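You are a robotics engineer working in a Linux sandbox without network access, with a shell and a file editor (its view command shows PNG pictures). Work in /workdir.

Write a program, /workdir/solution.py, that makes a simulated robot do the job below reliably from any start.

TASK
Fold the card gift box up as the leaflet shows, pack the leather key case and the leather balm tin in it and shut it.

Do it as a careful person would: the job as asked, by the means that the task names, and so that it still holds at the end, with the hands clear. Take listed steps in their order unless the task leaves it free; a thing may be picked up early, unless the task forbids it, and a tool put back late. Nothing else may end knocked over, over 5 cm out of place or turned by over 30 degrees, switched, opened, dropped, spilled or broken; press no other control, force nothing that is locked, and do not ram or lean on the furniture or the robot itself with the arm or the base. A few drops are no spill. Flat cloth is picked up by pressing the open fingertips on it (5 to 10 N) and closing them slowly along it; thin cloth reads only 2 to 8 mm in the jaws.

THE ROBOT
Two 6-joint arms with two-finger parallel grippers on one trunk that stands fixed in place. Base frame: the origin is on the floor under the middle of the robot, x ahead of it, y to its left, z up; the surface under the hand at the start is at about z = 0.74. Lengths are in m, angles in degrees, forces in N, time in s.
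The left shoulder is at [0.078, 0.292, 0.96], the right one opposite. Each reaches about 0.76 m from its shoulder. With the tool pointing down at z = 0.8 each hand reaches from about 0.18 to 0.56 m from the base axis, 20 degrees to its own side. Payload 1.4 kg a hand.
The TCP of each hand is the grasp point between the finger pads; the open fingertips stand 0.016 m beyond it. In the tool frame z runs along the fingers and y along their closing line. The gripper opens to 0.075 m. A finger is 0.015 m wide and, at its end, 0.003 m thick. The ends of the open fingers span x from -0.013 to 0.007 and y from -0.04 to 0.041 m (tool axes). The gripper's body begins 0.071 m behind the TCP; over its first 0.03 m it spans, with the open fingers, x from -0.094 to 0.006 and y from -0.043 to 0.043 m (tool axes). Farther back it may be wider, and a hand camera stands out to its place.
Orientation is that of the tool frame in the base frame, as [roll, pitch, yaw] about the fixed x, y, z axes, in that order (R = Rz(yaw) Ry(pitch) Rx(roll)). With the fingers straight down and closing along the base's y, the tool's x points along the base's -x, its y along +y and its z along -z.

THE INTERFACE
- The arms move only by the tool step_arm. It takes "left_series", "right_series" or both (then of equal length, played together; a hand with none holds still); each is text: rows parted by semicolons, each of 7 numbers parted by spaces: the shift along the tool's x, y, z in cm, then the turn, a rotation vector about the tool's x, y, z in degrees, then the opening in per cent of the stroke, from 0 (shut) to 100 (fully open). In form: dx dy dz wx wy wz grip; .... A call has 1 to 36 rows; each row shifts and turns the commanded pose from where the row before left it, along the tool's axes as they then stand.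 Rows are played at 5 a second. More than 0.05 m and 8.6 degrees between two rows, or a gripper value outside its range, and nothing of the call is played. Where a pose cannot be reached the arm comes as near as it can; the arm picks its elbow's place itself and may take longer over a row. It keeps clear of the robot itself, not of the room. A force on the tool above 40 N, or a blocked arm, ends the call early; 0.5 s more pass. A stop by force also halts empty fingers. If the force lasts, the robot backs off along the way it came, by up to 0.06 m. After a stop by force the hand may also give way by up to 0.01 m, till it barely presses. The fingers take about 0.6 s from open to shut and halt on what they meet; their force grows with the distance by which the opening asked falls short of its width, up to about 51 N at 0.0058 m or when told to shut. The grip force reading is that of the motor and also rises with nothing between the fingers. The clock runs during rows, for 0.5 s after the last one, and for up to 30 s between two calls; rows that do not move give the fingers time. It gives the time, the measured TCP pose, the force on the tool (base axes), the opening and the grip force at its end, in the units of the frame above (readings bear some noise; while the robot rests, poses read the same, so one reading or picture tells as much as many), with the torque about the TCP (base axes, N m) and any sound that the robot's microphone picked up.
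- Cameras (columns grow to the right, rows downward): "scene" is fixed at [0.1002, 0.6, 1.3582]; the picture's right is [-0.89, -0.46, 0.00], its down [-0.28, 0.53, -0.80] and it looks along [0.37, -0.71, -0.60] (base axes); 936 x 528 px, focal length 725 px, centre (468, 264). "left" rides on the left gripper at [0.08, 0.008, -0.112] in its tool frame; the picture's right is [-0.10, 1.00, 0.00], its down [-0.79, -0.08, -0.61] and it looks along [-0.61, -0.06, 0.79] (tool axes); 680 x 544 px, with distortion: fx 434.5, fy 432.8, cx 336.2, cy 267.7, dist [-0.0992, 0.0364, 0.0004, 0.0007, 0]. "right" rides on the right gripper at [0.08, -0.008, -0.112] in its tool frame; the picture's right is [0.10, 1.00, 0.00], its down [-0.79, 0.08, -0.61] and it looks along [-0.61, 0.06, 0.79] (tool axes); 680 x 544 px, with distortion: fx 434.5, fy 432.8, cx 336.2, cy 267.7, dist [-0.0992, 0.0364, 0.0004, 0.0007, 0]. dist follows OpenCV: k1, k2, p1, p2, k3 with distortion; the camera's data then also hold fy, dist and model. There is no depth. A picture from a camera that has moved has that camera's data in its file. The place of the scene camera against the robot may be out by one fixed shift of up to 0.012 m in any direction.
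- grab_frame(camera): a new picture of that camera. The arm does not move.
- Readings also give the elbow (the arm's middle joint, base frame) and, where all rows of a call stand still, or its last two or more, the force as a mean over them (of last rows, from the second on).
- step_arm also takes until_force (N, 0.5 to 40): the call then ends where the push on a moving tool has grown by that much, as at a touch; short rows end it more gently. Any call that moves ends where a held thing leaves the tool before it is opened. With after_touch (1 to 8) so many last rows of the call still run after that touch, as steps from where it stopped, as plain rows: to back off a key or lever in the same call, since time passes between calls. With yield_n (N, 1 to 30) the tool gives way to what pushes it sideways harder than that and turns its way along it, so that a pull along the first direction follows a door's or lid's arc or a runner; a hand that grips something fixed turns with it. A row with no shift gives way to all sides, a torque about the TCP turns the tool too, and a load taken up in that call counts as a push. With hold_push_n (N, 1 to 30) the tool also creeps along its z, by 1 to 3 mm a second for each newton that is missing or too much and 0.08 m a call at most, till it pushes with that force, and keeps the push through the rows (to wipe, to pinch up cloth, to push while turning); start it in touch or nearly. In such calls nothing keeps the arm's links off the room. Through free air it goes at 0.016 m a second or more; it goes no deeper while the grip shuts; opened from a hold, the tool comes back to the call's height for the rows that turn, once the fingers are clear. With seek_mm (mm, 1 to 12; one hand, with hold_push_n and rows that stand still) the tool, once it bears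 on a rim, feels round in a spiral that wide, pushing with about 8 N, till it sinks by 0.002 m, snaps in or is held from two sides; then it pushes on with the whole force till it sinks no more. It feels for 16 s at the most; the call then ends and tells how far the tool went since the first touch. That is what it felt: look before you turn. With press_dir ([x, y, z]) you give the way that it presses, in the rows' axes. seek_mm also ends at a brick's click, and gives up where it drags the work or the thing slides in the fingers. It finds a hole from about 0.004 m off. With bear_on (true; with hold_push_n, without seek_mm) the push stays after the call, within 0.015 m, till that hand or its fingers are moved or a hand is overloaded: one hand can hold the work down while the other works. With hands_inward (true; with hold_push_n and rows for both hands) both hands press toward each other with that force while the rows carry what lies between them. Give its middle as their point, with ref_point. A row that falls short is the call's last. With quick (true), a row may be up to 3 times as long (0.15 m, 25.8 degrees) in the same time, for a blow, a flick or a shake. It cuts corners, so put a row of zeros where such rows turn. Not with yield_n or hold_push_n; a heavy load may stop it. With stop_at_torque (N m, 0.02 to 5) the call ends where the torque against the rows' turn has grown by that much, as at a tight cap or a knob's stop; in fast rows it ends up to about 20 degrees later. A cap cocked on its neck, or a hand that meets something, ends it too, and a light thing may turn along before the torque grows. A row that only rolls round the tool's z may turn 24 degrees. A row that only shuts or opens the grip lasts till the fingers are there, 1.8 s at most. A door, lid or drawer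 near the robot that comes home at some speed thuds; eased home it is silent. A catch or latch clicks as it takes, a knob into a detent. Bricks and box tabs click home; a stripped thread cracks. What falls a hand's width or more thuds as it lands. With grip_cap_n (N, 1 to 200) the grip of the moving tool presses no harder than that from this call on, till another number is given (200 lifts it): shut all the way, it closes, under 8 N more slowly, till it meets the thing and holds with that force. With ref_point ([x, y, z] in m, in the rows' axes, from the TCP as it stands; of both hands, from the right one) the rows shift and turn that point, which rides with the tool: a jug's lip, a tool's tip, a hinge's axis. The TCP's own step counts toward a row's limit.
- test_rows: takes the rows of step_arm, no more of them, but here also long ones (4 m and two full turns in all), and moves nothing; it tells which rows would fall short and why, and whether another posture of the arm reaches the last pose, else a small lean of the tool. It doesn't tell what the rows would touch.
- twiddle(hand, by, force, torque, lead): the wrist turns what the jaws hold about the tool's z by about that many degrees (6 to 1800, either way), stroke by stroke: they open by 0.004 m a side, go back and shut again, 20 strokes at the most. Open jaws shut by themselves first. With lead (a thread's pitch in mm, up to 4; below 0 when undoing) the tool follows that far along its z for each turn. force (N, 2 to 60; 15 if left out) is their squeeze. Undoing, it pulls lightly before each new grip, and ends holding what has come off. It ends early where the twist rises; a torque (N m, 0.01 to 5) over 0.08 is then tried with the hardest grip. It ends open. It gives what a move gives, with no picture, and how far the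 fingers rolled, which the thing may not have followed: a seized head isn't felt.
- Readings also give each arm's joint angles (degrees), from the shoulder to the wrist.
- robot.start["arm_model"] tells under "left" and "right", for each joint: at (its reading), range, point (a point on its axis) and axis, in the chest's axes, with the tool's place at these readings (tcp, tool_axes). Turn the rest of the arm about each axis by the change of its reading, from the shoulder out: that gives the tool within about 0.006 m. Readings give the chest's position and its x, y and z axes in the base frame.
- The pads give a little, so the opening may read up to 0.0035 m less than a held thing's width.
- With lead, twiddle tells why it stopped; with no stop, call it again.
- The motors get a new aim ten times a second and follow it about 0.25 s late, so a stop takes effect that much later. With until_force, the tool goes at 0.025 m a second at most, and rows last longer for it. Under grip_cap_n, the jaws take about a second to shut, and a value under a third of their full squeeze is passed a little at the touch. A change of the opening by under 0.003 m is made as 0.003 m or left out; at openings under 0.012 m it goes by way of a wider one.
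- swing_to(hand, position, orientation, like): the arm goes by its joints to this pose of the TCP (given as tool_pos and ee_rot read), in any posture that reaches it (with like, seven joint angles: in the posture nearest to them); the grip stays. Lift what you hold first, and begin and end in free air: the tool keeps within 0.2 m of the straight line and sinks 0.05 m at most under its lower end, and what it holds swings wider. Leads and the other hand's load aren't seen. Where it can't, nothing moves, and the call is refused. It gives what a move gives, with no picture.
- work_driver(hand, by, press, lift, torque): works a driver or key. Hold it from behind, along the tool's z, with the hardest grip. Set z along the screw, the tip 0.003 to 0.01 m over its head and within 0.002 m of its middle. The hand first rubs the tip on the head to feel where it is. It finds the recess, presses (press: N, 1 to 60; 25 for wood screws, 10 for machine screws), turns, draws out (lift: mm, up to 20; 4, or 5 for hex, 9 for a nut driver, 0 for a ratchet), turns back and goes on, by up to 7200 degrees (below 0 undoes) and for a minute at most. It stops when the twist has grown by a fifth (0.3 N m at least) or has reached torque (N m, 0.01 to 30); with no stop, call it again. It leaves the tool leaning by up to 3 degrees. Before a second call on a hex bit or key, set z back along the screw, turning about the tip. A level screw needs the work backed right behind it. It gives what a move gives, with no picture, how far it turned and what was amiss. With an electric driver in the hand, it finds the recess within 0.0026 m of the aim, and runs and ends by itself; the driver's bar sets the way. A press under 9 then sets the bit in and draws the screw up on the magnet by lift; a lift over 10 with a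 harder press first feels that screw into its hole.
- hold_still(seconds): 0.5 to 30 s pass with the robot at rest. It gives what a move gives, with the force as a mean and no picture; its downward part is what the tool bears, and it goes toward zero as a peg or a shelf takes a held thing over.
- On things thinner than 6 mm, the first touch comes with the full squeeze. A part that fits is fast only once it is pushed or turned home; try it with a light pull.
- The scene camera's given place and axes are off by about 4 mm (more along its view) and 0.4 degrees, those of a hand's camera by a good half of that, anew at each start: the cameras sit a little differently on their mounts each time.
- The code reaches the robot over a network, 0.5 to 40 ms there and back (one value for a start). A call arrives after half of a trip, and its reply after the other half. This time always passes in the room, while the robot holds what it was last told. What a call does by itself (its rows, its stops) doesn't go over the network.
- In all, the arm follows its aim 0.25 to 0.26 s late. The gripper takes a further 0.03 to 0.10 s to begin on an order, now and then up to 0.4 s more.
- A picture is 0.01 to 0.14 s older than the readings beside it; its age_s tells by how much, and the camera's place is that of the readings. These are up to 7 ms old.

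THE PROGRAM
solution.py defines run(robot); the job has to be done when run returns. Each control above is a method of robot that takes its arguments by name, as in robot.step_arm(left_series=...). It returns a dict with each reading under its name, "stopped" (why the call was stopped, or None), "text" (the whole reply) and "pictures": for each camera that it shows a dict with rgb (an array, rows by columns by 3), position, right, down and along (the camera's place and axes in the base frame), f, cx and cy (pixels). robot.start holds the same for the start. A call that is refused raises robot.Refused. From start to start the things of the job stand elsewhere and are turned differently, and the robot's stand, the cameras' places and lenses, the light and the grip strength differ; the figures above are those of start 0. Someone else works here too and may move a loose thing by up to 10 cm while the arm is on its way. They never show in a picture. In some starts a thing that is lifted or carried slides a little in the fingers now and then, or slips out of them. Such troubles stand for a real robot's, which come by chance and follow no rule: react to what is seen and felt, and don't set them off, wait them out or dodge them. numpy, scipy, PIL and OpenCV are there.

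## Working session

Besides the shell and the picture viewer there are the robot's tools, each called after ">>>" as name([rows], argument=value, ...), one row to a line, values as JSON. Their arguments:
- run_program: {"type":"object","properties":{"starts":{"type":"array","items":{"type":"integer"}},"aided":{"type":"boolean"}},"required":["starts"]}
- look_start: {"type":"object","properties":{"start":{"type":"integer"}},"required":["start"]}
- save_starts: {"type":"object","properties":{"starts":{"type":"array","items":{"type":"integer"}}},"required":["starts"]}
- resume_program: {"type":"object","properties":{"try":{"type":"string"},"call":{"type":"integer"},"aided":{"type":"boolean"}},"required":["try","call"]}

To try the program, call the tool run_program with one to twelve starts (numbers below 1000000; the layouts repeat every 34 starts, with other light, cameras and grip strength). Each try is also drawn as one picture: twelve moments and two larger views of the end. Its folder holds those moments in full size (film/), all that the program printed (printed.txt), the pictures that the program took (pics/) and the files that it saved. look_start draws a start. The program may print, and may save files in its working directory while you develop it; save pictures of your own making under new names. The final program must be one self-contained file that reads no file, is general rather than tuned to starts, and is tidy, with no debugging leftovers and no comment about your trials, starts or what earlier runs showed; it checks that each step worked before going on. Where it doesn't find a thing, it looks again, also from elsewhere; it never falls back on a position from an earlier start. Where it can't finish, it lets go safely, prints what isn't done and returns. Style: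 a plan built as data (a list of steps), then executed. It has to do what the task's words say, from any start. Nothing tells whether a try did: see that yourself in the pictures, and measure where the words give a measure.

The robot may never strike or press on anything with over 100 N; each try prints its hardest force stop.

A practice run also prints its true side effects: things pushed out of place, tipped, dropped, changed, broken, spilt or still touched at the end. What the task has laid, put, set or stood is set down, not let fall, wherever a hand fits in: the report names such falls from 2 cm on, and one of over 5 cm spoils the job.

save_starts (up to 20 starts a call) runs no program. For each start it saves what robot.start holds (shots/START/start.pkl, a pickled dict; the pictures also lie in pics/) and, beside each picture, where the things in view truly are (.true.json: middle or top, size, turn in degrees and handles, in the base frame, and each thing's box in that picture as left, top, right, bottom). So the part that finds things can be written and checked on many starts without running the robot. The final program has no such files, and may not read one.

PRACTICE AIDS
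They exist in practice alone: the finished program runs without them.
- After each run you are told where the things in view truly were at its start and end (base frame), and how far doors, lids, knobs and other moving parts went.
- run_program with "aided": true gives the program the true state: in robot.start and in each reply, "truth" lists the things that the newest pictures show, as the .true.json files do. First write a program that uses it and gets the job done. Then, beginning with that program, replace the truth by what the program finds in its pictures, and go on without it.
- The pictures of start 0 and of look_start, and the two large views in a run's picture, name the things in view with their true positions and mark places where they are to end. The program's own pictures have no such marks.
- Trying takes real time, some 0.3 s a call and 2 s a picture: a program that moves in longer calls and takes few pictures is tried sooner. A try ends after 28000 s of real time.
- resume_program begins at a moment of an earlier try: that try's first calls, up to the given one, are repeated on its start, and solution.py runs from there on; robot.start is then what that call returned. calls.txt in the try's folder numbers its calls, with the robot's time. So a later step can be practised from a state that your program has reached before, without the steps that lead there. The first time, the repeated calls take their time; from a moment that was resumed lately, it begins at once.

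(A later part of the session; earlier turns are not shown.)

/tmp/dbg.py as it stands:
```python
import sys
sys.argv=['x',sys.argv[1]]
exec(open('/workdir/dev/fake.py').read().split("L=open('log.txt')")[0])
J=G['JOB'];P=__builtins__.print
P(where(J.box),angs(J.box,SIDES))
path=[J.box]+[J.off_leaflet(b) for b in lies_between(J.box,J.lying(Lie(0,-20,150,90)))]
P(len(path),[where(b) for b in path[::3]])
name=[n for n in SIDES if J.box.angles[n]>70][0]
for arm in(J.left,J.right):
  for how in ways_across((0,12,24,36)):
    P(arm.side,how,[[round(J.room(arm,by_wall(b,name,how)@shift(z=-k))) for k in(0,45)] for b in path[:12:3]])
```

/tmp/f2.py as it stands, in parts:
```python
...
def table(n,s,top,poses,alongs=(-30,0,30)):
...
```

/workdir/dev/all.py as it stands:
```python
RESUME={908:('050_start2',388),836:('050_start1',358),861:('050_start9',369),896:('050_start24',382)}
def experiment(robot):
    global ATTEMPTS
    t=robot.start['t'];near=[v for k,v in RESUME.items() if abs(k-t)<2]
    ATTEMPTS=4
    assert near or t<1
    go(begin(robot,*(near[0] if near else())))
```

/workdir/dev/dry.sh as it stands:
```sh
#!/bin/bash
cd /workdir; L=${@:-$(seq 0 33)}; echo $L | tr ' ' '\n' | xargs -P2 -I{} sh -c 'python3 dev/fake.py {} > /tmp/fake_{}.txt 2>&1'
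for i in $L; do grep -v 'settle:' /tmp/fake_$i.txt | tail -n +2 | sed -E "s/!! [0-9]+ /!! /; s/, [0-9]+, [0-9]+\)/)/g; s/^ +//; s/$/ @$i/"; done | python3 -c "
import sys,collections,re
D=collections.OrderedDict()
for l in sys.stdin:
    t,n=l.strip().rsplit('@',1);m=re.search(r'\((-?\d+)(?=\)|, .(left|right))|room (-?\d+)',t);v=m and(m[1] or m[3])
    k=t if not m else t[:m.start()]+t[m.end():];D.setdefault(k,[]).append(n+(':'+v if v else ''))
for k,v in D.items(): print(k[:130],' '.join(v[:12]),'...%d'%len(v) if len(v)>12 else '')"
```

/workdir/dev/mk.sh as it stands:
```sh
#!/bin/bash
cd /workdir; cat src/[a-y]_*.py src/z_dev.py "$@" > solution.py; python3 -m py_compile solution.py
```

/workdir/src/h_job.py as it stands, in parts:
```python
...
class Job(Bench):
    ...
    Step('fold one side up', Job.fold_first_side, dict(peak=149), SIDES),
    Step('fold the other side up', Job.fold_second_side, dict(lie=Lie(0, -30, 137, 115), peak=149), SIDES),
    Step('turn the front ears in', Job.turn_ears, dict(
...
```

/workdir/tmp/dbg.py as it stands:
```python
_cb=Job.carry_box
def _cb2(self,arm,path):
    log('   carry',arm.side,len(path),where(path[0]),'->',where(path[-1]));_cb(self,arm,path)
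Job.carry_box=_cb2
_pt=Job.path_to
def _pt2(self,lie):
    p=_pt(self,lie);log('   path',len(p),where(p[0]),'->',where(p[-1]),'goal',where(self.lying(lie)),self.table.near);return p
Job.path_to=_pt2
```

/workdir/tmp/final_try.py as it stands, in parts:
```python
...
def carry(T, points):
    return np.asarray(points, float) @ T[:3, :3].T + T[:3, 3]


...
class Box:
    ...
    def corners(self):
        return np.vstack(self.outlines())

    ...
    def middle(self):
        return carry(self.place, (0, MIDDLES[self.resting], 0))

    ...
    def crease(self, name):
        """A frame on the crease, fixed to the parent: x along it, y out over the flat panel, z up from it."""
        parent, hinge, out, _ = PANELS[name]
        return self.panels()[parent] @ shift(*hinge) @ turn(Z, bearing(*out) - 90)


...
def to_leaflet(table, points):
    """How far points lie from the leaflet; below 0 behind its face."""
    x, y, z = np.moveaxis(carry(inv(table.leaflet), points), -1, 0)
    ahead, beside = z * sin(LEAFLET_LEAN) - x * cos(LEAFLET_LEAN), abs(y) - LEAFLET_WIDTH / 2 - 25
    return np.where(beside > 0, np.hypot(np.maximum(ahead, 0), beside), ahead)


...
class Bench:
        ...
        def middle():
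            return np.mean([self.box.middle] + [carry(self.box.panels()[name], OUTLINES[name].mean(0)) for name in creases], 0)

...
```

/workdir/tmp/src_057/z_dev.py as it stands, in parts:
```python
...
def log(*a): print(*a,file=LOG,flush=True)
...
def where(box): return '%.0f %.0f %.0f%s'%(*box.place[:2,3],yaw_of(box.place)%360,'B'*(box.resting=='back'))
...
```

```bash
cd /workdir; cat >> tmp/dbg.py <<'EOF'
_wf=Job.ways_to_fold
def _wf2(self,box,name):
    w=_wf(self,box,name)
    if name=='wing+': log('   ways',len(w),where(box),'middle',box.middle[:2],'inner in %.0f'%(carry(box.crease(name),(0,-16,0))[0]-self.table.near),'near %.0f'%self.table.near,'leaflet %.0f'%to_leaflet(self.table,box.corners()).min())
    return w
Job.ways_to_fold=_wf2
EOF
dev/mk.sh dev/all.py tmp/dbg.py; SEED=5 python3 dev/fake.py 26 v | sed -n '/STEP raise the back/,/STEP fold the far/p' | cut -c1-170 | head -30; for s in 0 1 2 3 4; do for l in 26 4 24 33; do SEED=$s python3 dev/fake.py $l v | grep " ways" | head -1; done; done
```

```text
STEP raise the back wall call 154 t=502 10:21:20
   chose raise_back:11 R (0, 0, 0) room 21
   chose raise_back:17 L (180, 12, 0) room 23
   path 4 408 -31 178 -> 400 10 180 goal 400 10 180 331.3761375214381
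   carry left 4 408 -31 178 -> 400 10 180
   path 10 400 10 180 -> 538 92 143B goal 538 92 143B 331.3761375214381
   carry left 10 400 10 180 -> 538 92 143B
STEP fold the near wing call 167 t=553 10:21:21
   ways 10 531 91 143B middle [417.2 -60.8] inner in 30 near 331 leaflet 150
   chose grip:1 R (180, 10, 0) room 37
   ways 10 530 96 143B middle [415.3 -55.8] inner in 28 near 331 leaflet 151
   chose grip:1 R (180, 10, 0) room 37
   ways 0 522 102 144B middle [409.2 -50.6] inner in 21 near 331 leaflet 159
   chose grip:1 R None room -inf
PRINT Trying to fold the near wing: the right hand cannot reach there
   path 4 524 96 144B -> 538 92 143B goal 538 92 143B 331.3761375214381
   carry right 4 524 96 144B -> 538 92 143B
   ways 10 538 92 143B middle [423.4 -60. ] inner in 36 near 331 leaflet 144
   chose grip:1 R (180, 10, 0) room 32
   ways 10 529 93 144B middle [417.3 -60.8] inner in 29 near 331 leaflet 151
   chose grip:1 R (180, 10, 0) room 35
STEP fold the far wing call 198 t=639 10:21:21
   ways 10 550 92 143B middle [436. -60.] inner in 36 near 344 leaflet 142
   ways 10 526 92 143B middle [412. -60.] inner in 36 near 320 leaflet 90
   ways 10 546 92 143B middle [432. -60.] inner in 36 near 340 leaflet 176
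   ways 10 546 92 143B middle [432. -60.] inner in 36 near 340 leaflet 93
   ways 10 562 89 141B middle [442.2 -58.8] inner in 31 near 357 leaflet 145
   ways 10 534 90 143B middle [420.3 -61.8] inner in 35 near 329 leaflet 92
   ways 10 535 100 145B middle [426.2 -56.4] inner in 38 near 331 leaflet 164
   ways 10 553 89 142B middle [435.1 -59.5] inner in 39 near 341 leaflet 89
   ways 10 547 89 141B middle [426.6 -57.8] inner in 39 near 333 leaflet 137
   ways 10 523 94 143B middle [410.  -58.7] inner in 41 near 313 leaflet 87
   ways 10 546 87 141B middle [427.3 -61.3] inner in 39 near 333 leaflet 171
   ways 10 559 89 142B middle [442.7 -61.2] inner in 41 near 346 leaflet 90
   ways 10 573 91 142B middle [457.2 -59.1] inner in 39 near 362 leaflet 132
   ways 10 548 93 143B middle [433.1 -58.4] inner in 40 near 337 leaflet 92
   ways 10 558 90 142B middle [440.6 -59.5] inner in 37 near 349 leaflet 169
   ways 10 535 98 145B middle [426.  -57.1] inner in 32 near 337 leaflet 102
   ways 10 552 92 143B middle [438.1 -60. ] inner in 36 near 346 leaflet 142
   ways 10 539 89 143B middle [425.4 -63. ] inner in 39 near 330 leaflet 85
   ways 10 549 97 143B middle [435.2 -55.7] inner in 34 near 345 leaflet 179
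   ways 10 554 90 142B middle [436.3 -58.5] inner in 39 near 342 leaflet 87
```

```bash
cd /workdir; sed -i 's/lie=Lie(0, -30, 137, 115)/lie=Lie(0, -40, 128, 115)/' src/h_job.py; dev/mk.sh dev/all.py; for s in 0 1 2 3 4 5 6; do echo "seed $s"; SEED=$s dev/dry.sh 4 6 10 24 25 26 27 31 33 | grep -v "shut the box"; done
```

```text
seed 0
seed 1
seed 2
seed 3
[press the front wall square] !! lock_front:5<carry_out , 'left')  6:0 
[pack the key case] !! hover:7<find , 'left')  6:-3 
[pack the balm tin] !! hover:7<find , 'left')  6:-4 
seed 4
[pack the key case] !! hover:7<find , 'left')  31:-1 
seed 5
[fold the near wing] chose grip:1 R None room -inf  26 
[fold the near wing] PRINT Trying to fold the near wing: the right hand cannot reach there  26 
seed 6
```

```bash
cd /workdir; for s in 0 7; do echo "seed $s"; SEED=$s dev/dry.sh; done
```

```text
seed 0
seed 7
[shut the box] !! tuck_flap:25<shut  )  0:-1 10:-1 22:-1 31:-1 
[shut the box] !! shut:18<carry_out  )  0:-1 2:-1 5:-1 10:-1 22:-1 31:-1 
[shut the box] !! shut:10<carry_out , 'right')  3:0 10:-3 
[pack the key case] !! hover:7<find , 'left')  30:0 
```

>>> run_program(starts=[140,142,146,160,161,162,163,167,169,153,138,154], aided=true)

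```text
start 140: the program ran to its end; ended at 1098 s after 438 calls; force stops 0; side effects: none; picture: runs/058_start140/film.png
truly, at the start (base frame, m): card gift box middle [0.479, -0.181, 0.741], turned 177.0 degrees; leather key case middle [0.637, 0.129, 0.75], turned 115.0 degrees; card gift box inside top [0.479, -0.182, 0.743], turned 177.0 degrees; leather balm tin middle [0.508, 0.139, 0.75], turned -89.0 degrees; card gift box right lid wing middle [0.368, -0.357, 0.741], turned to 0.0 degrees (shut 90.0, open 0.0); card gift box inner wall middle [0.487, -0.031, 0.741], turned to -0.0 degrees (shut 90.0, open 0.0); card gift box right front ear middle [0.372, -0.082, 0.741], turned to -0.0 degrees (shut 90.0, open 0.0); card gift box wall top middle [0.486, -0.06, 0.741], turned to -0.0 degrees (shut 90.0, open 0.0); card gift box lid flap middle [0.464, -0.442, 0.741], turned to 0.0 degrees (shut 90.0, open 0.0); card gift box right back ear middle [0.362, -0.266, 0.741], turned to 0.0 degrees (shut 90.0, open 0.0); card gift box front wall middle [0.484, -0.088, 0.741], turned to -0.0 degrees (shut 90.0, open 0.0); card gift box lid middle [0.469, -0.36, 0.741], turned to -0.0 degrees (shut 90.0, open 0.0); card gift box back wall middle [0.474, -0.273, 0.741], turned to -0.0 degrees (shut 90.0, open 0.0); card gift box right side middle [0.367, -0.174, 0.741], turned to -0.0 degrees (shut 90.0, open 0.0); card gift box left front ear middle [0.596, -0.095, 0.741], turned to -0.0 degrees (shut 90.0, open 0.0); card gift box left lid wing middle [0.569, -0.368, 0.741], turned to 0.0 degrees (shut 90.0, open 0.0)
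truly, at the end (base frame, m): card gift box middle [0.405, 0.013, 0.741], turned -179.0 degrees; card gift box wall top middle [0.404, 0.077, 0.792], turned to 93.9 degrees (shut 90.0, open 0.0)
truly, parts that move: card gift box right lid wing turns from 90 (shut) to 0 (open) degrees: 0 at the start, 0 to 161.5 on the way, 94.1 at the end; card gift box inner wall turns from 90 (shut) to 0 (open) degrees: -0 at the start, -0 to 109.9 on the way, 85.3 at the end; card gift box right front ear turns from 90 (shut) to 0 (open) degrees: -0 at the start, -24.8 to 152.2 on the way, 89.6 at the end; card gift box wall top turns from 90 (shut) to 0 (open) degrees: -0 at the start, -0.2 to 97.6 on the way, 93.9 at the end; card gift box lid flap turns from 90 (shut) to 0 (open) degrees: 0 at the start, 0 to 121.8 on the way, 86.1 at the end; card gift box right back ear turns from 90 (shut) to 0 (open) degrees: 0 at the start, -25.1 to 156.2 on the way, 89.5 at the end; card gift box front wall turns from 90 (shut) to 0 (open) degrees: -0 at the start, -2.1 to 90.5 on the way, 89.5 at the end; card gift box lid turns from 90 (shut) to 0 (open) degrees: -0 at the start, -0.3 to 93.7 on the way, 93.7 at the end
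Trying to put the balm tin aside: the balm tin is not between the fingers

start 142: the program ran to its end; ended at 1061 s after 414 calls; force stops 0; side effects: none; picture: runs/058_start142/film.png
truly, at the start (base frame, m): card gift box middle [0.493, -0.204, 0.741], turned -149.0 degrees; leather key case middle [0.638, 0.017, 0.75], turned 158.0 degrees; card gift box inside top [0.494, -0.206, 0.743], turned -149.0 degrees; leather balm tin middle [0.477, 0.091, 0.75], turned -96.0 degrees; card gift box right side middle [0.397, -0.262, 0.741], turned to -0.0 degrees (shut 90.0, open 0.0); card gift box right front ear middle [0.35, -0.183, 0.741], turned to -0.0 degrees (shut 90.0, open 0.0); card gift box right back ear middle [0.445, -0.341, 0.741], turned to 0.0 degrees (shut 90.0, open 0.0); card gift box front wall middle [0.446, -0.125, 0.741], turned to -0.0 degrees (shut 90.0, open 0.0); card gift box wall top middle [0.431, -0.101, 0.741], turned to -0.0 degrees (shut 90.0, open 0.0); card gift box inner wall middle [0.416, -0.076, 0.741], turned to -0.0 degrees (shut 90.0, open 0.0); card gift box back wall middle [0.541, -0.283, 0.741], turned to -0.0 degrees (shut 90.0, open 0.0); card gift box right lid wing middle [0.501, -0.412, 0.741], turned to 0.0 degrees (shut 90.0, open 0.0); card gift box lid middle [0.586, -0.358, 0.741], turned to -0.0 degrees (shut 90.0, open 0.0); card gift box left side middle [0.589, -0.146, 0.741], turned to -0.0 degrees (shut 90.0, open 0.0); card gift box left front ear middle [0.541, -0.067, 0.741], turned to -0.0 degrees (shut 90.0, open 0.0); card gift box left back ear middle [0.637, -0.225, 0.741], turned to 0.0 degrees (shut 90.0, open 0.0)
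truly, at the end (base frame, m): card gift box middle [0.41, 0.016, 0.741], turned -179.0 degrees; card gift box right front ear middle [0.352, 0.079, 0.767], turned to 89.6 degrees (shut 90.0, open 0.0); card gift box wall top middle [0.409, 0.079, 0.792], turned to 90.9 degrees (shut 90.0, open 0.0); card gift box front wall middle [0.409, 0.083, 0.767], turned to 89.4 degrees (shut 90.0, open 0.0)
truly, parts that move: card gift box right side turns from 90 (shut) to 0 (open) degrees: -0 at the start, -0 to 147.7 on the way, 89.8 at the end; card gift box right front ear turns from 90 (shut) to 0 (open) degrees: -0 at the start, -26.8 to 152.1 on the way, 89.6 at the end; card gift box right back ear turns from 90 (shut) to 0 (open) degrees: 0 at the start, -27.1 to 155.6 on the way, 89.5 at the end; card gift box front wall turns from 90 (shut) to 0 (open) degrees: -0 at the start, -1 to 90.4 on the way, 89.4 at the end; card gift box wall top turns from 90 (shut) to 0 (open) degrees: -0 at the start, -0.1 to 97.4 on the way, 90.9 at the end; card gift box inner wall turns from 90 (shut) to 0 (open) degrees: -0 at the start, -0.1 to 107.9 on the way, 88.3 at the end; card gift box back wall turns from 90 (shut) to 0 (open) degrees: -0 at the start, -1.2 to 90.5 on the way, 87.6 at the end; card gift box right lid wing turns from 90 (shut) to 0 (open) degrees: 0 at the start, 0 to 157.5 on the way, 90.7 at the end

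start 146: the program ran to its end; ended at 1118 s after 441 calls; force stops 0; side effects: none; picture: runs/058_start146/film.png
truly, at the start (base frame, m): card gift box middle [0.483, 0.036, 0.741], turned -177.0 degrees; leather key case middle [0.642, 0.298, 0.75], turned -112.0 degrees; card gift box inside top [0.483, 0.034, 0.743], turned -177.0 degrees; leather balm tin middle [0.507, 0.284, 0.75], turned -108.0 degrees; card gift box lid flap middle [0.494, -0.226, 0.741], turned to 0.0 degrees (shut 90.0, open 0.0); card gift box right lid wing middle [0.39, -0.151, 0.741], turned to 0.0 degrees (shut 90.0, open 0.0); card gift box lid middle [0.491, -0.143, 0.741], turned to -0.0 degrees (shut 90.0, open 0.0); card gift box left lid wing middle [0.592, -0.142, 0.741], turned to 0.0 degrees (shut 90.0, open 0.0); card gift box right back ear middle [0.375, -0.061, 0.741], turned to 0.0 degrees (shut 90.0, open 0.0)
truly, at the end (base frame, m): card gift box middle [0.41, 0.021, 0.741], turned -178.0 degrees; card gift box right front ear middle [0.35, 0.082, 0.767], turned to 89.6 degrees (shut 90.0, open 0.0); card gift box wall top middle [0.408, 0.084, 0.792], turned to 93.8 degrees (shut 90.0, open 0.0); card gift box front wall middle [0.407, 0.088, 0.767], turned to 89.5 degrees (shut 90.0, open 0.0)
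truly, parts that move: card gift box lid flap turns from 90 (shut) to 0 (open) degrees: 0 at the start, 0 to 120.4 on the way, 86.3 at the end; card gift box right lid wing turns from 90 (shut) to 0 (open) degrees: 0 at the start, 0 to 158.6 on the way, 92.5 at the end; card gift box lid turns from 90 (shut) to 0 (open) degrees: -0 at the start, -1.5 to 93.4 on the way, 93.4 at the end; card gift box left lid wing turns from 90 (shut) to 0 (open) degrees: 0 at the start, 0 to 162.1 on the way, 94 at the end; card gift box right back ear turns from 90 (shut) to 0 (open) degrees: 0 at the start, -25.3 to 155.6 on the way, 89.5 at the end; card gift box right front ear turns from 90 (shut) to 0 (open) degrees: -0 at the start, -25 to 152.2 on the way, 89.6 at the end; card gift box inner wall turns from 90 (shut) to 0 (open) degrees: -0 at the start, -0 to 108 on the way, 85.4 at the end; card gift box wall top turns from 90 (shut) to 0 (open) degrees: -0 at the start, -0.1 to 97.6 on the way, 93.8 at the end
Trying to put the key case aside: the key case is not between the fingers

start 160: the program ran to its end; ended at 1146 s after 440 calls; force stops 0; side effects: none; picture: runs/058_start160/film.png
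truly, at the start (base frame, m): card gift box middle [0.5, -0.179, 0.741], turned -156.0 degrees; leather key case middle [0.592, 0.123, 0.75], turned -72.0 degrees; card gift box inside top [0.501, -0.18, 0.743], turned -156.0 degrees; leather balm tin middle [0.492, 0.094, 0.75], turned -81.0 degrees; card gift box right lid wing middle [0.484, -0.386, 0.741], turned to 0.0 degrees (shut 90.0, open 0.0); card gift box right back ear middle [0.436, -0.308, 0.741], turned to 0.0 degrees (shut 90.0, open 0.0); card gift box right side middle [0.398, -0.225, 0.741], turned to -0.0 degrees (shut 90.0, open 0.0); card gift box lid middle [0.574, -0.342, 0.741], turned to -0.0 degrees (shut 90.0, open 0.0); card gift box right front ear middle [0.36, -0.141, 0.741], turned to -0.0 degrees (shut 90.0, open 0.0); card gift box back wall middle [0.538, -0.263, 0.741], turned to -0.0 degrees (shut 90.0, open 0.0); card gift box lid flap middle [0.609, -0.417, 0.741], turned to 0.0 degrees (shut 90.0, open 0.0)
truly, at the end (base frame, m): card gift box middle [0.406, 0.023, 0.741], turned -179.0 degrees; card gift box right front ear middle [0.348, 0.086, 0.767], turned to 89.6 degrees (shut 90.0, open 0.0); card gift box wall top middle [0.405, 0.087, 0.792], turned to 91.8 degrees (shut 90.0, open 0.0); card gift box front wall middle [0.405, 0.09, 0.767], turned to 89.4 degrees (shut 90.0, open 0.0)
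truly, parts that move: card gift box right lid wing turns from 90 (shut) to 0 (open) degrees: 0 at the start, 0 to 160.3 on the way, 93.6 at the end; card gift box right back ear turns from 90 (shut) to 0 (open) degrees: 0 at the start, -27.2 to 155.8 on the way, 89.5 at the end; card gift box right side turns from 90 (shut) to 0 (open) degrees: -0 at the start, -0.4 to 147.7 on the way, 89.8 at the end; card gift box lid turns from 90 (shut) to 0 (open) degrees: -0 at the start, -1.5 to 93.5 on the way, 93.5 at the end; card gift box right front ear turns from 90 (shut) to 0 (open) degrees: -0 at the start, -26.8 to 152.7 on the way, 89.6 at the end; card gift box back wall turns from 90 (shut) to 0 (open) degrees: -0 at the start, -1.1 to 90.5 on the way, 87.6 at the end; card gift box lid flap turns from 90 (shut) to 0 (open) degrees: 0 at the start, 0 to 118.6 on the way, 86.2 at the end; card gift box front wall turns from 90 (shut) to 0 (open) degrees: -0 at the start, -1.4 to 90.4 on the way, 89.4 at the end
Trying to fold the other side up: the right hand cannot reach there
Trying to turn the back ears in: the right hand cannot reach there

start 161: the program ran to its end; ended at 1080 s after 421 calls; force stops 0; side effects: none; picture: runs/058_start161/film.png
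truly, at the start (base frame, m): card gift box middle [0.49, -0.078, 0.741], turned 150.0 degrees; leather key case middle [0.626, 0.16, 0.75], turned 65.0 degrees; card gift box inside top [0.489, -0.079, 0.743], turned 150.0 degrees; leather balm tin middle [0.534, 0.166, 0.75], turned -91.0 degrees; card gift box right front ear middle [0.438, 0.058, 0.741], turned to -0.0 degrees (shut 90.0, open 0.0); card gift box right back ear middle [0.347, -0.102, 0.741], turned to 0.0 degrees (shut 90.0, open 0.0); card gift box right lid wing middle [0.312, -0.187, 0.741], turned to 0.0 degrees (shut 90.0, open 0.0); card gift box right side middle [0.393, -0.023, 0.741], turned to -0.0 degrees (shut 90.0, open 0.0); card gift box inner wall middle [0.564, 0.052, 0.741], turned to 0.0 degrees (shut 90.0, open 0.0); card gift box wall top middle [0.55, 0.027, 0.741], turned to -0.0 degrees (shut 90.0, open 0.0); card gift box front wall middle [0.536, 0.002, 0.741], turned to -0.0 degrees (shut 90.0, open 0.0); card gift box lid middle [0.402, -0.234, 0.741], turned to -0.0 degrees (shut 90.0, open 0.0); card gift box back wall middle [0.445, -0.158, 0.741], turned to -0.0 degrees (shut 90.0, open 0.0); card gift box lid flap middle [0.361, -0.305, 0.741], turned to 0.0 degrees (shut 90.0, open 0.0); card gift box left lid wing middle [0.488, -0.286, 0.741], turned to 0.0 degrees (shut 90.0, open 0.0); card gift box left back ear middle [0.542, -0.213, 0.741], turned to 0.0 degrees (shut 90.0, open 0.0)
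truly, at the end (base frame, m): card gift box middle [0.406, 0.016, 0.741], turned -179.0 degrees; card gift box right front ear middle [0.348, 0.079, 0.767], turned to 89.6 degrees (shut 90.0, open 0.0); card gift box wall top middle [0.405, 0.08, 0.792], turned to 92.4 degrees (shut 90.0, open 0.0)
truly, parts that move: card gift box right front ear turns from 90 (shut) to 0 (open) degrees: -0 at the start, -26.2 to 152.9 on the way, 89.6 at the end; card gift box right back ear turns from 90 (shut) to 0 (open) degrees: 0 at the start, -26.6 to 156 on the way, 89.5 at the end; card gift box right lid wing turns from 90 (shut) to 0 (open) degrees: 0 at the start, 0 to 156.5 on the way, 90.8 at the end; card gift box right side turns from 90 (shut) to 0 (open) degrees: -0 at the start, -0 to 147.5 on the way, 89.8 at the end; card gift box inner wall turns from 90 (shut) to 0 (open) degrees: 0 at the start, -0.1 to 108.5 on the way, 86.8 at the end; card gift box wall top turns from 90 (shut) to 0 (open) degrees: -0 at the start, -0.2 to 97.4 on the way, 92.4 at the end; card gift box front wall turns from 90 (shut) to 0 (open) degrees: -0 at the start, -1 to 90.4 on the way, 89.5 at the end; card gift box lid turns from 90 (shut) to 0 (open) degrees: -0 at the start, -0.4 to 93.4 on the way, 93.4 at the end
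Trying to put the key case aside: the key case is not between the fingers

start 162: the program ran to its end; ended at 1101 s after 422 calls; force stops 0; side effects: none; picture: runs/058_start162/film.png
truly, at the start (base frame, m): card gift box middle [0.467, -0.198, 0.741], turned -12.0 degrees; leather key case middle [0.637, 0.137, 0.75], turned -71.0 degrees; card gift box inside top [0.468, -0.196, 0.743], turned -12.0 degrees; leather balm tin middle [0.533, 0.134, 0.75], turned -120.0 degrees; card gift box left side middle [0.358, -0.174, 0.741], turned to -0.0 degrees (shut 90.0, open 0.0); card gift box left back ear middle [0.377, -0.085, 0.741], turned to 0.0 degrees (shut 90.0, open 0.0); card gift box left front ear middle [0.339, -0.265, 0.741], turned to -0.0 degrees (shut 90.0, open 0.0); card gift box left lid wing middle [0.406, 0.002, 0.741], turned to 0.0 degrees (shut 90.0, open 0.0); card gift box back wall middle [0.487, -0.107, 0.741], turned to -0.0 degrees (shut 90.0, open 0.0); card gift box front wall middle [0.448, -0.288, 0.741], turned to -0.0 degrees (shut 90.0, open 0.0); card gift box wall top middle [0.442, -0.316, 0.741], turned to -0.0 degrees (shut 90.0, open 0.0); card gift box lid middle [0.505, -0.022, 0.741], turned to -0.0 degrees (shut 90.0, open 0.0); card gift box inner wall middle [0.436, -0.344, 0.741], turned to -0.0 degrees (shut 90.0, open 0.0); card gift box right side middle [0.577, -0.221, 0.741], turned to -0.0 degrees (shut 90.0, open 0.0); card gift box right back ear middle [0.596, -0.131, 0.741], turned to 0.0 degrees (shut 90.0, open 0.0); card gift box lid flap middle [0.522, 0.058, 0.741], turned to 0.0 degrees (shut 90.0, open 0.0)
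truly, at the end (base frame, m): card gift box middle [0.41, 0.01, 0.741], turned -179.0 degrees; card gift box right front ear middle [0.352, 0.073, 0.767], turned to 89.6 degrees (shut 90.0, open 0.0); card gift box wall top middle [0.41, 0.073, 0.793], turned to 89.7 degrees (shut 90.0, open 0.0)
truly, parts that move: card gift box left side turns from 90 (shut) to 0 (open) degrees: -0 at the start, -0 to 147.3 on the way, 89.8 at the end; card gift box left back ear turns from 90 (shut) to 0 (open) degrees: 0 at the start, -25.7 to 147 on the way, 89.5 at the end; card gift box left front ear turns from 90 (shut) to 0 (open) degrees: -0 at the start, -25.3 to 146.9 on the way, 89.6 at the end; card gift box left lid wing turns from 90 (shut) to 0 (open) degrees: 0 at the start, 0 to 162.2 on the way, 94.4 at the end; card gift box back wall turns from 90 (shut) to 0 (open) degrees: -0 at the start, -0.9 to 90.5 on the way, 87.6 at the end; card gift box front wall turns from 90 (shut) to 0 (open) degrees: -0 at the start, -3.3 to 90.5 on the way, 89.4 at the end; card gift box wall top turns from 90 (shut) to 0 (open) degrees: -0 at the start, -0.1 to 97.5 on the way, 89.7 at the end; card gift box lid turns from 90 (shut) to 0 (open) degrees: -0 at the start, -1.2 to 93.8 on the way, 93.8 at the end

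start 163: the program ran to its end; ended at 1069 s after 415 calls; force stops 1, the hardest at 40 N; side effects: none; picture: runs/058_start163/film.png
truly, at the start (base frame, m): card gift box middle [0.52, -0.066, 0.741], turned 163.0 degrees; leather key case middle [0.639, 0.24, 0.75], turned 111.0 degrees; card gift box inside top [0.519, -0.067, 0.743], turned 163.0 degrees; leather balm tin middle [0.544, 0.222, 0.75], turned -114.0 degrees; card gift box lid flap middle [0.446, -0.317, 0.741], turned to 0.0 degrees (shut 90.0, open 0.0); card gift box right front ear middle [0.439, 0.055, 0.741], turned to -0.0 degrees (shut 90.0, open 0.0); card gift box right lid wing middle [0.371, -0.212, 0.741], turned to 0.0 degrees (shut 90.0, open 0.0); card gift box lid middle [0.469, -0.238, 0.741], turned to -0.0 degrees (shut 90.0, open 0.0); card gift box right side middle [0.412, -0.034, 0.741], turned to -0.0 degrees (shut 90.0, open 0.0); card gift box inner wall middle [0.562, 0.078, 0.741], turned to -0.0 degrees (shut 90.0, open 0.0); card gift box wall top middle [0.554, 0.05, 0.741], turned to -0.0 degrees (shut 90.0, open 0.0); card gift box left lid wing middle [0.565, -0.269, 0.741], turned to 0.0 degrees (shut 90.0, open 0.0); card gift box front wall middle [0.546, 0.023, 0.741], turned to -0.0 degrees (shut 90.0, open 0.0); card gift box right back ear middle [0.386, -0.122, 0.741], turned to 0.0 degrees (shut 90.0, open 0.0); card gift box back wall middle [0.494, -0.154, 0.741], turned to -0.0 degrees (shut 90.0, open 0.0)
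truly, at the end (base frame, m): card gift box middle [0.453, 0.007, 0.741], turned -179.0 degrees
truly, parts that move: card gift box lid flap turns from 90 (shut) to 0 (open) degrees: 0 at the start, 0 to 121.7 on the way, 86.4 at the end; card gift box right front ear turns from 90 (shut) to 0 (open) degrees: -0 at the start, -16.9 to 152.2 on the way, 89.6 at the end; card gift box right lid wing turns from 90 (shut) to 0 (open) degrees: 0 at the start, 0 to 157.8 on the way, 92.2 at the end; card gift box lid turns from 90 (shut) to 0 (open) degrees: -0 at the start, -0.5 to 93.3 on the way, 93.3 at the end; card gift box right side turns from 90 (shut) to 0 (open) degrees: -0 at the start, -0 to 144.1 on the way, 89.8 at the end; card gift box inner wall turns from 90 (shut) to 0 (open) degrees: -0 at the start, -0.1 to 106.5 on the way, 84.6 at the end; card gift box wall top turns from 90 (shut) to 0 (open) degrees: -0 at the start, -0.2 to 98 on the way, 94.6 at the end; card gift box left lid wing turns from 90 (shut) to 0 (open) degrees: 0 at the start, 0 to 162.6 on the way, 94.4 at the end
Trying to fold one side up: the robot stopped early (stopped in row 4 (right hand): the force on the tool passed its limit at 40 N (the readings are from after the stop); the commanded pose is now the measured one)

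start 167: the program ran to its end; ended at 1003 s after 388 calls; force stops 0; side effects: none; picture: runs/058_start167/film.png
truly, at the start (base frame, m): card gift box middle [0.534, -0.169, 0.741], turned 173.0 degrees; leather key case middle [0.633, 0.062, 0.75], turned 161.0 degrees; card gift box inside top [0.533, -0.17, 0.743], turned 173.0 degrees; leather balm tin middle [0.471, 0.056, 0.75], turned -90.0 degrees; card gift box right back ear middle [0.411, -0.246, 0.741], turned to 0.0 degrees (shut 90.0, open 0.0); card gift box right side middle [0.422, -0.155, 0.741], turned to -0.0 degrees (shut 90.0, open 0.0); card gift box right lid wing middle [0.411, -0.337, 0.741], turned to 0.0 degrees (shut 90.0, open 0.0); card gift box right front ear middle [0.434, -0.063, 0.741], turned to -0.0 degrees (shut 90.0, open 0.0); card gift box back wall middle [0.522, -0.26, 0.741], turned to -0.0 degrees (shut 90.0, open 0.0); card gift box lid middle [0.512, -0.347, 0.741], turned to -0.0 degrees (shut 90.0, open 0.0); card gift box front wall middle [0.545, -0.077, 0.741], turned to -0.0 degrees (shut 90.0, open 0.0); card gift box lid flap middle [0.502, -0.428, 0.741], turned to 0.0 degrees (shut 90.0, open 0.0); card gift box wall top middle [0.548, -0.048, 0.741], turned to -0.0 degrees (shut 90.0, open 0.0); card gift box inner wall middle [0.552, -0.02, 0.741], turned to -0.0 degrees (shut 90.0, open 0.0); card gift box left back ear middle [0.634, -0.273, 0.741], turned to 0.0 degrees (shut 90.0, open 0.0); card gift box left lid wing middle [0.612, -0.362, 0.741], turned to 0.0 degrees (shut 90.0, open 0.0)
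truly, at the end (base frame, m): card gift box middle [0.405, 0.017, 0.741], turned -178.0 degrees; card gift box right front ear middle [0.346, 0.078, 0.767], turned to 89.6 degrees (shut 90.0, open 0.0); card gift box wall top middle [0.403, 0.08, 0.792], turned to 93.4 degrees (shut 90.0, open 0.0); card gift box front wall middle [0.403, 0.084, 0.767], turned to 89.5 degrees (shut 90.0, open 0.0)
truly, parts that move: card gift box right back ear turns from 90 (shut) to 0 (open) degrees: 0 at the start, -26.9 to 155.6 on the way, 89.5 at the end; card gift box right side turns from 90 (shut) to 0 (open) degrees: -0 at the start, -0 to 147.6 on the way, 89.8 at the end; card gift box right lid wing turns from 90 (shut) to 0 (open) degrees: 0 at the start, 0 to 160.5 on the way, 93.7 at the end; card gift box right front ear turns from 90 (shut) to 0 (open) degrees: -0 at the start, -26.6 to 152.3 on the way, 89.6 at the end; card gift box back wall turns from 90 (shut) to 0 (open) degrees: -0 at the start, -1.4 to 90.5 on the way, 87.6 at the end; card gift box lid turns from 90 (shut) to 0 (open) degrees: -0 at the start, -0.3 to 93.4 on the way, 93.4 at the end; card gift box front wall turns from 90 (shut) to 0 (open) degrees: -0 at the start, -1.3 to 90.4 on the way, 89.5 at the end; card gift box lid flap turns from 90 (shut) to 0 (open) degrees: 0 at the start, 0 to 119.5 on the way, 86.4 at the end

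start 169: the program ran to its end; ended at 1089 s after 426 calls; force stops 0; side effects: none; picture: runs/058_start169/film.png
truly, at the start (base frame, m): card gift box middle [0.495, -0.111, 0.741], turned -174.0 degrees; leather key case middle [0.617, 0.165, 0.75], turned -92.0 degrees; card gift box inside top [0.495, -0.113, 0.743], turned -174.0 degrees; leather balm tin middle [0.51, 0.128, 0.75], turned -72.0 degrees; card gift box right side middle [0.383, -0.124, 0.741], turned to -0.0 degrees (shut 90.0, open 0.0); card gift box right back ear middle [0.393, -0.215, 0.741], turned to 0.0 degrees (shut 90.0, open 0.0); card gift box right front ear middle [0.373, -0.032, 0.741], turned to -0.0 degrees (shut 90.0, open 0.0); card gift box right lid wing middle [0.414, -0.303, 0.741], turned to 0.0 degrees (shut 90.0, open 0.0); card gift box back wall middle [0.505, -0.203, 0.741], turned to -0.0 degrees (shut 90.0, open 0.0); card gift box front wall middle [0.484, -0.02, 0.741], turned to -0.0 degrees (shut 90.0, open 0.0); card gift box wall top middle [0.481, 0.009, 0.741], turned to -0.0 degrees (shut 90.0, open 0.0); card gift box lid middle [0.514, -0.29, 0.741], turned to -0.0 degrees (shut 90.0, open 0.0); card gift box inner wall middle [0.478, 0.037, 0.741], turned to -0.0 degrees (shut 90.0, open 0.0); card gift box lid flap middle [0.523, -0.371, 0.741], turned to 0.0 degrees (shut 90.0, open 0.0); card gift box left side middle [0.606, -0.099, 0.741], turned to -0.0 degrees (shut 90.0, open 0.0); card gift box left back ear middle [0.616, -0.19, 0.741], turned to 0.0 degrees (shut 90.0, open 0.0)
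truly, at the end (base frame, m): card gift box middle [0.405, 0.011, 0.741], turned 180.0 degrees; card gift box right front ear middle [0.347, 0.075, 0.767], turned to 89.6 degrees (shut 90.0, open 0.0); card gift box wall top middle [0.405, 0.075, 0.792], turned to 92.4 degrees (shut 90.0, open 0.0)
truly, parts that move: card gift box right side turns from 90 (shut) to 0 (open) degrees: -0 at the start, -0 to 147.7 on the way, 89.8 at the end; card gift box right back ear turns from 90 (shut) to 0 (open) degrees: 0 at the start, -27 to 156.1 on the way, 89.5 at the end; card gift box right front ear turns from 90 (shut) to 0 (open) degrees: -0 at the start, -26.7 to 153 on the way, 89.6 at the end; card gift box right lid wing turns from 90 (shut) to 0 (open) degrees: 0 at the start, 0 to 162.9 on the way, 95 at the end; card gift box back wall turns from 90 (shut) to 0 (open) degrees: -0 at the start, -1.7 to 90.5 on the way, 87.6 at the end; card gift box front wall turns from 90 (shut) to 0 (open) degrees: -0 at the start, -1.2 to 90.5 on the way, 89.5 at the end; card gift box wall top turns from 90 (shut) to 0 (open) degrees: -0 at the start, -0.1 to 97.5 on the way, 92.4 at the end; card gift box lid turns from 90 (shut) to 0 (open) degrees: -0 at the start, -0.4 to 93.1 on the way, 93.1 at the end
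Trying to put the balm tin aside: the balm tin is not between the fingers

start 153: the program ran to its end; ended at 1115 s after 438 calls; force stops 0; side effects: none; picture: runs/058_start153/film.png
truly, at the start (base frame, m): card gift box middle [0.435, -0.008, 0.741], turned 175.0 degrees; leather key case middle [0.573, 0.26, 0.75], turned -68.0 degrees; card gift box inside top [0.435, -0.01, 0.743], turned 175.0 degrees; leather balm tin middle [0.423, 0.246, 0.75], turned -89.0 degrees; card gift box lid flap middle [0.412, -0.269, 0.741], turned to 0.0 degrees (shut 90.0, open 0.0); card gift box right lid wing middle [0.319, -0.181, 0.741], turned to 0.0 degrees (shut 90.0, open 0.0); card gift box lid middle [0.419, -0.187, 0.741], turned to -0.0 degrees (shut 90.0, open 0.0); card gift box left lid wing middle [0.52, -0.198, 0.741], turned to 0.0 degrees (shut 90.0, open 0.0); card gift box right back ear middle [0.315, -0.09, 0.741], turned to 0.0 degrees (shut 90.0, open 0.0); card gift box back wall middle [0.427, -0.1, 0.741], turned to -0.0 degrees (shut 90.0, open 0.0)
truly, at the end (base frame, m): card gift box middle [0.39, 0.011, 0.741], turned -180.0 degrees; card gift box right front ear middle [0.332, 0.074, 0.767], turned to 89.6 degrees (shut 90.0, open 0.0); card gift box wall top middle [0.39, 0.075, 0.793], turned to 90.3 degrees (shut 90.0, open 0.0); card gift box front wall middle [0.39, 0.078, 0.767], turned to 89.4 degrees (shut 90.0, open 0.0)
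truly, parts that move: card gift box lid flap turns from 90 (shut) to 0 (open) degrees: 0 at the start, 0 to 119.8 on the way, 86.5 at the end; card gift box right lid wing turns from 90 (shut) to 0 (open) degrees: 0 at the start, 0 to 159.2 on the way, 92.9 at the end; card gift box lid turns from 90 (shut) to 0 (open) degrees: -0 at the start, -0.4 to 93.3 on the way, 93.3 at the end; card gift box left lid wing turns from 90 (shut) to 0 (open) degrees: 0 at the start, 0 to 159.9 on the way, 93.5 at the end; card gift box right back ear turns from 90 (shut) to 0 (open) degrees: 0 at the start, -27.5 to 155.9 on the way, 89.5 at the end; card gift box back wall turns from 90 (shut) to 0 (open) degrees: -0 at the start, -0.9 to 90.5 on the way, 87.6 at the end; card gift box right front ear turns from 90 (shut) to 0 (open) degrees: -0 at the start, -27.1 to 152 on the way, 89.6 at the end; card gift box inner wall turns from 90 (shut) to 0 (open) degrees: -0 at the start, -0.1 to 99.5 on the way, 88.9 at the end
Trying to put the balm tin aside: the balm tin is not between the fingers
Trying to pack the key case: the robot stopped early (stopped in row 13 (left hand): the held thing left the tool; the commanded pose is now the measured one)

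start 138: the program ran to its end; ended at 1004 s after 393 calls; force stops 0; side effects: none; picture: runs/058_start138/film.png
truly, at the start (base frame, m): card gift box middle [0.433, -0.108, 0.741], turned 141.0 degrees; leather key case middle [0.572, 0.154, 0.75], turned 80.0 degrees; card gift box inside top [0.432, -0.109, 0.743], turned 141.0 degrees; leather balm tin middle [0.47, 0.189, 0.75], turned -113.0 degrees; card gift box back wall middle [0.376, -0.18, 0.741], turned to -0.0 degrees (shut 90.0, open 0.0); card gift box lid middle [0.321, -0.248, 0.741], turned to -0.0 degrees (shut 90.0, open 0.0); card gift box right back ear middle [0.288, -0.11, 0.741], turned to 0.0 degrees (shut 90.0, open 0.0); card gift box right lid wing middle [0.241, -0.187, 0.741], turned to 0.0 degrees (shut 90.0, open 0.0); card gift box left back ear middle [0.463, -0.249, 0.741], turned to 0.0 degrees (shut 90.0, open 0.0); card gift box left lid wing middle [0.398, -0.313, 0.741], turned to 0.0 degrees (shut 90.0, open 0.0); card gift box right side middle [0.346, -0.038, 0.741], turned to 0.0 degrees (shut 90.0, open 0.0); card gift box lid flap middle [0.27, -0.312, 0.741], turned to 0.0 degrees (shut 90.0, open 0.0); card gift box left side middle [0.521, -0.178, 0.741], turned to -0.0 degrees (shut 90.0, open 0.0); card gift box front wall middle [0.491, -0.036, 0.741], turned to -0.0 degrees (shut 90.0, open 0.0); card gift box right front ear middle [0.403, 0.034, 0.741], turned to -0.0 degrees (shut 90.0, open 0.0); card gift box wall top middle [0.509, -0.013, 0.741], turned to -0.0 degrees (shut 90.0, open 0.0)
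truly, at the end (base frame, m): card gift box middle [0.391, 0.009, 0.741], turned -179.0 degrees; card gift box right front ear middle [0.332, 0.071, 0.767], turned to 89.6 degrees (shut 90.0, open 0.0); card gift box wall top middle [0.39, 0.072, 0.792], turned to 93.7 degrees (shut 90.0, open 0.0)
truly, parts that move: card gift box back wall turns from 90 (shut) to 0 (open) degrees: -0 at the start, -1 to 90.5 on the way, 87.6 at the end; card gift box lid turns from 90 (shut) to 0 (open) degrees: -0 at the start, -0.8 to 93.2 on the way, 93.2 at the end; card gift box right back ear turns from 90 (shut) to 0 (open) degrees: 0 at the start, -27.7 to 155.8 on the way, 89.5 at the end; card gift box right lid wing turns from 90 (shut) to 0 (open) degrees: 0 at the start, 0 to 161.8 on the way, 94.4 at the end; card gift box left back ear turns from 90 (shut) to 0 (open) degrees: 0 at the start, -28.4 to 143.6 on the way, 89.5 at the end; card gift box left lid wing turns from 90 (shut) to 0 (open) degrees: 0 at the start, 0 to 161.9 on the way, 94.3 at the end; card gift box right side turns from 90 (shut) to 0 (open) degrees: 0 at the start, 0 to 147.8 on the way, 89.8 at the end; card gift box lid flap turns from 90 (shut) to 0 (open) degrees: 0 at the start, 0 to 121.2 on the way, 86.5 at the end

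start 154: the program ran to its end; ended at 1006 s after 383 calls; force stops 0; side effects: none; picture: runs/058_start154/film.png
truly, at the start (base frame, m): card gift box middle [0.475, -0.043, 0.741], turned -175.0 degrees; leather key case middle [0.587, 0.223, 0.75], turned 161.0 degrees; card gift box inside top [0.475, -0.045, 0.743], turned -175.0 degrees; leather balm tin middle [0.428, 0.226, 0.75], turned -55.0 degrees; card gift box inner wall middle [0.462, 0.106, 0.741], turned to -0.0 degrees (shut 90.0, open 0.0); card gift box right lid wing middle [0.39, -0.234, 0.741], turned to 0.0 degrees (shut 90.0, open 0.0); card gift box right front ear middle [0.355, 0.039, 0.741], turned to -0.0 degrees (shut 90.0, open 0.0); card gift box wall top middle [0.464, 0.077, 0.741], turned to -0.0 degrees (shut 90.0, open 0.0); card gift box lid flap middle [0.498, -0.304, 0.741], turned to 0.0 degrees (shut 90.0, open 0.0); card gift box front wall middle [0.467, 0.049, 0.741], turned to -0.0 degrees (shut 90.0, open 0.0); card gift box lid middle [0.49, -0.222, 0.741], turned to -0.0 degrees (shut 90.0, open 0.0); card gift box right back ear middle [0.371, -0.144, 0.741], turned to 0.0 degrees (shut 90.0, open 0.0); card gift box right side middle [0.363, -0.053, 0.741], turned to -0.0 degrees (shut 90.0, open 0.0); card gift box left front ear middle [0.578, 0.059, 0.741], turned to -0.0 degrees (shut 90.0, open 0.0); card gift box back wall middle [0.483, -0.135, 0.741], turned to -0.0 degrees (shut 90.0, open 0.0)
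truly, at the end (base frame, m): card gift box middle [0.392, 0.018, 0.741], turned -179.0 degrees; card gift box right front ear middle [0.334, 0.08, 0.767], turned to 89.6 degrees (shut 90.0, open 0.0); card gift box wall top middle [0.391, 0.081, 0.792], turned to 94.2 degrees (shut 90.0, open 0.0); card gift box front wall middle [0.391, 0.085, 0.767], turned to 89.5 degrees (shut 90.0, open 0.0)
truly, parts that move: card gift box inner wall turns from 90 (shut) to 0 (open) degrees: -0 at the start, -0 to 107.5 on the way, 85 at the end; card gift box right lid wing turns from 90 (shut) to 0 (open) degrees: 0 at the start, 0 to 162 on the way, 94.4 at the end; card gift box right front ear turns from 90 (shut) to 0 (open) degrees: -0 at the start, -25.7 to 152.4 on the way, 89.6 at the end; card gift box wall top turns from 90 (shut) to 0 (open) degrees: -0 at the start, -0.1 to 97.6 on the way, 94.2 at the end; card gift box lid flap turns from 90 (shut) to 0 (open) degrees: 0 at the start, 0 to 121.6 on the way, 86.7 at the end; card gift box front wall turns from 90 (shut) to 0 (open) degrees: -0 at the start, -2.7 to 90.5 on the way, 89.5 at the end; card gift box lid turns from 90 (shut) to 0 (open) degrees: -0 at the start, -0.6 to 93 on the way, 93 at the end; card gift box right back ear turns from 90 (shut) to 0 (open) degrees: 0 at the start, -26 to 156.3 on the way, 89.5 at the end
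```

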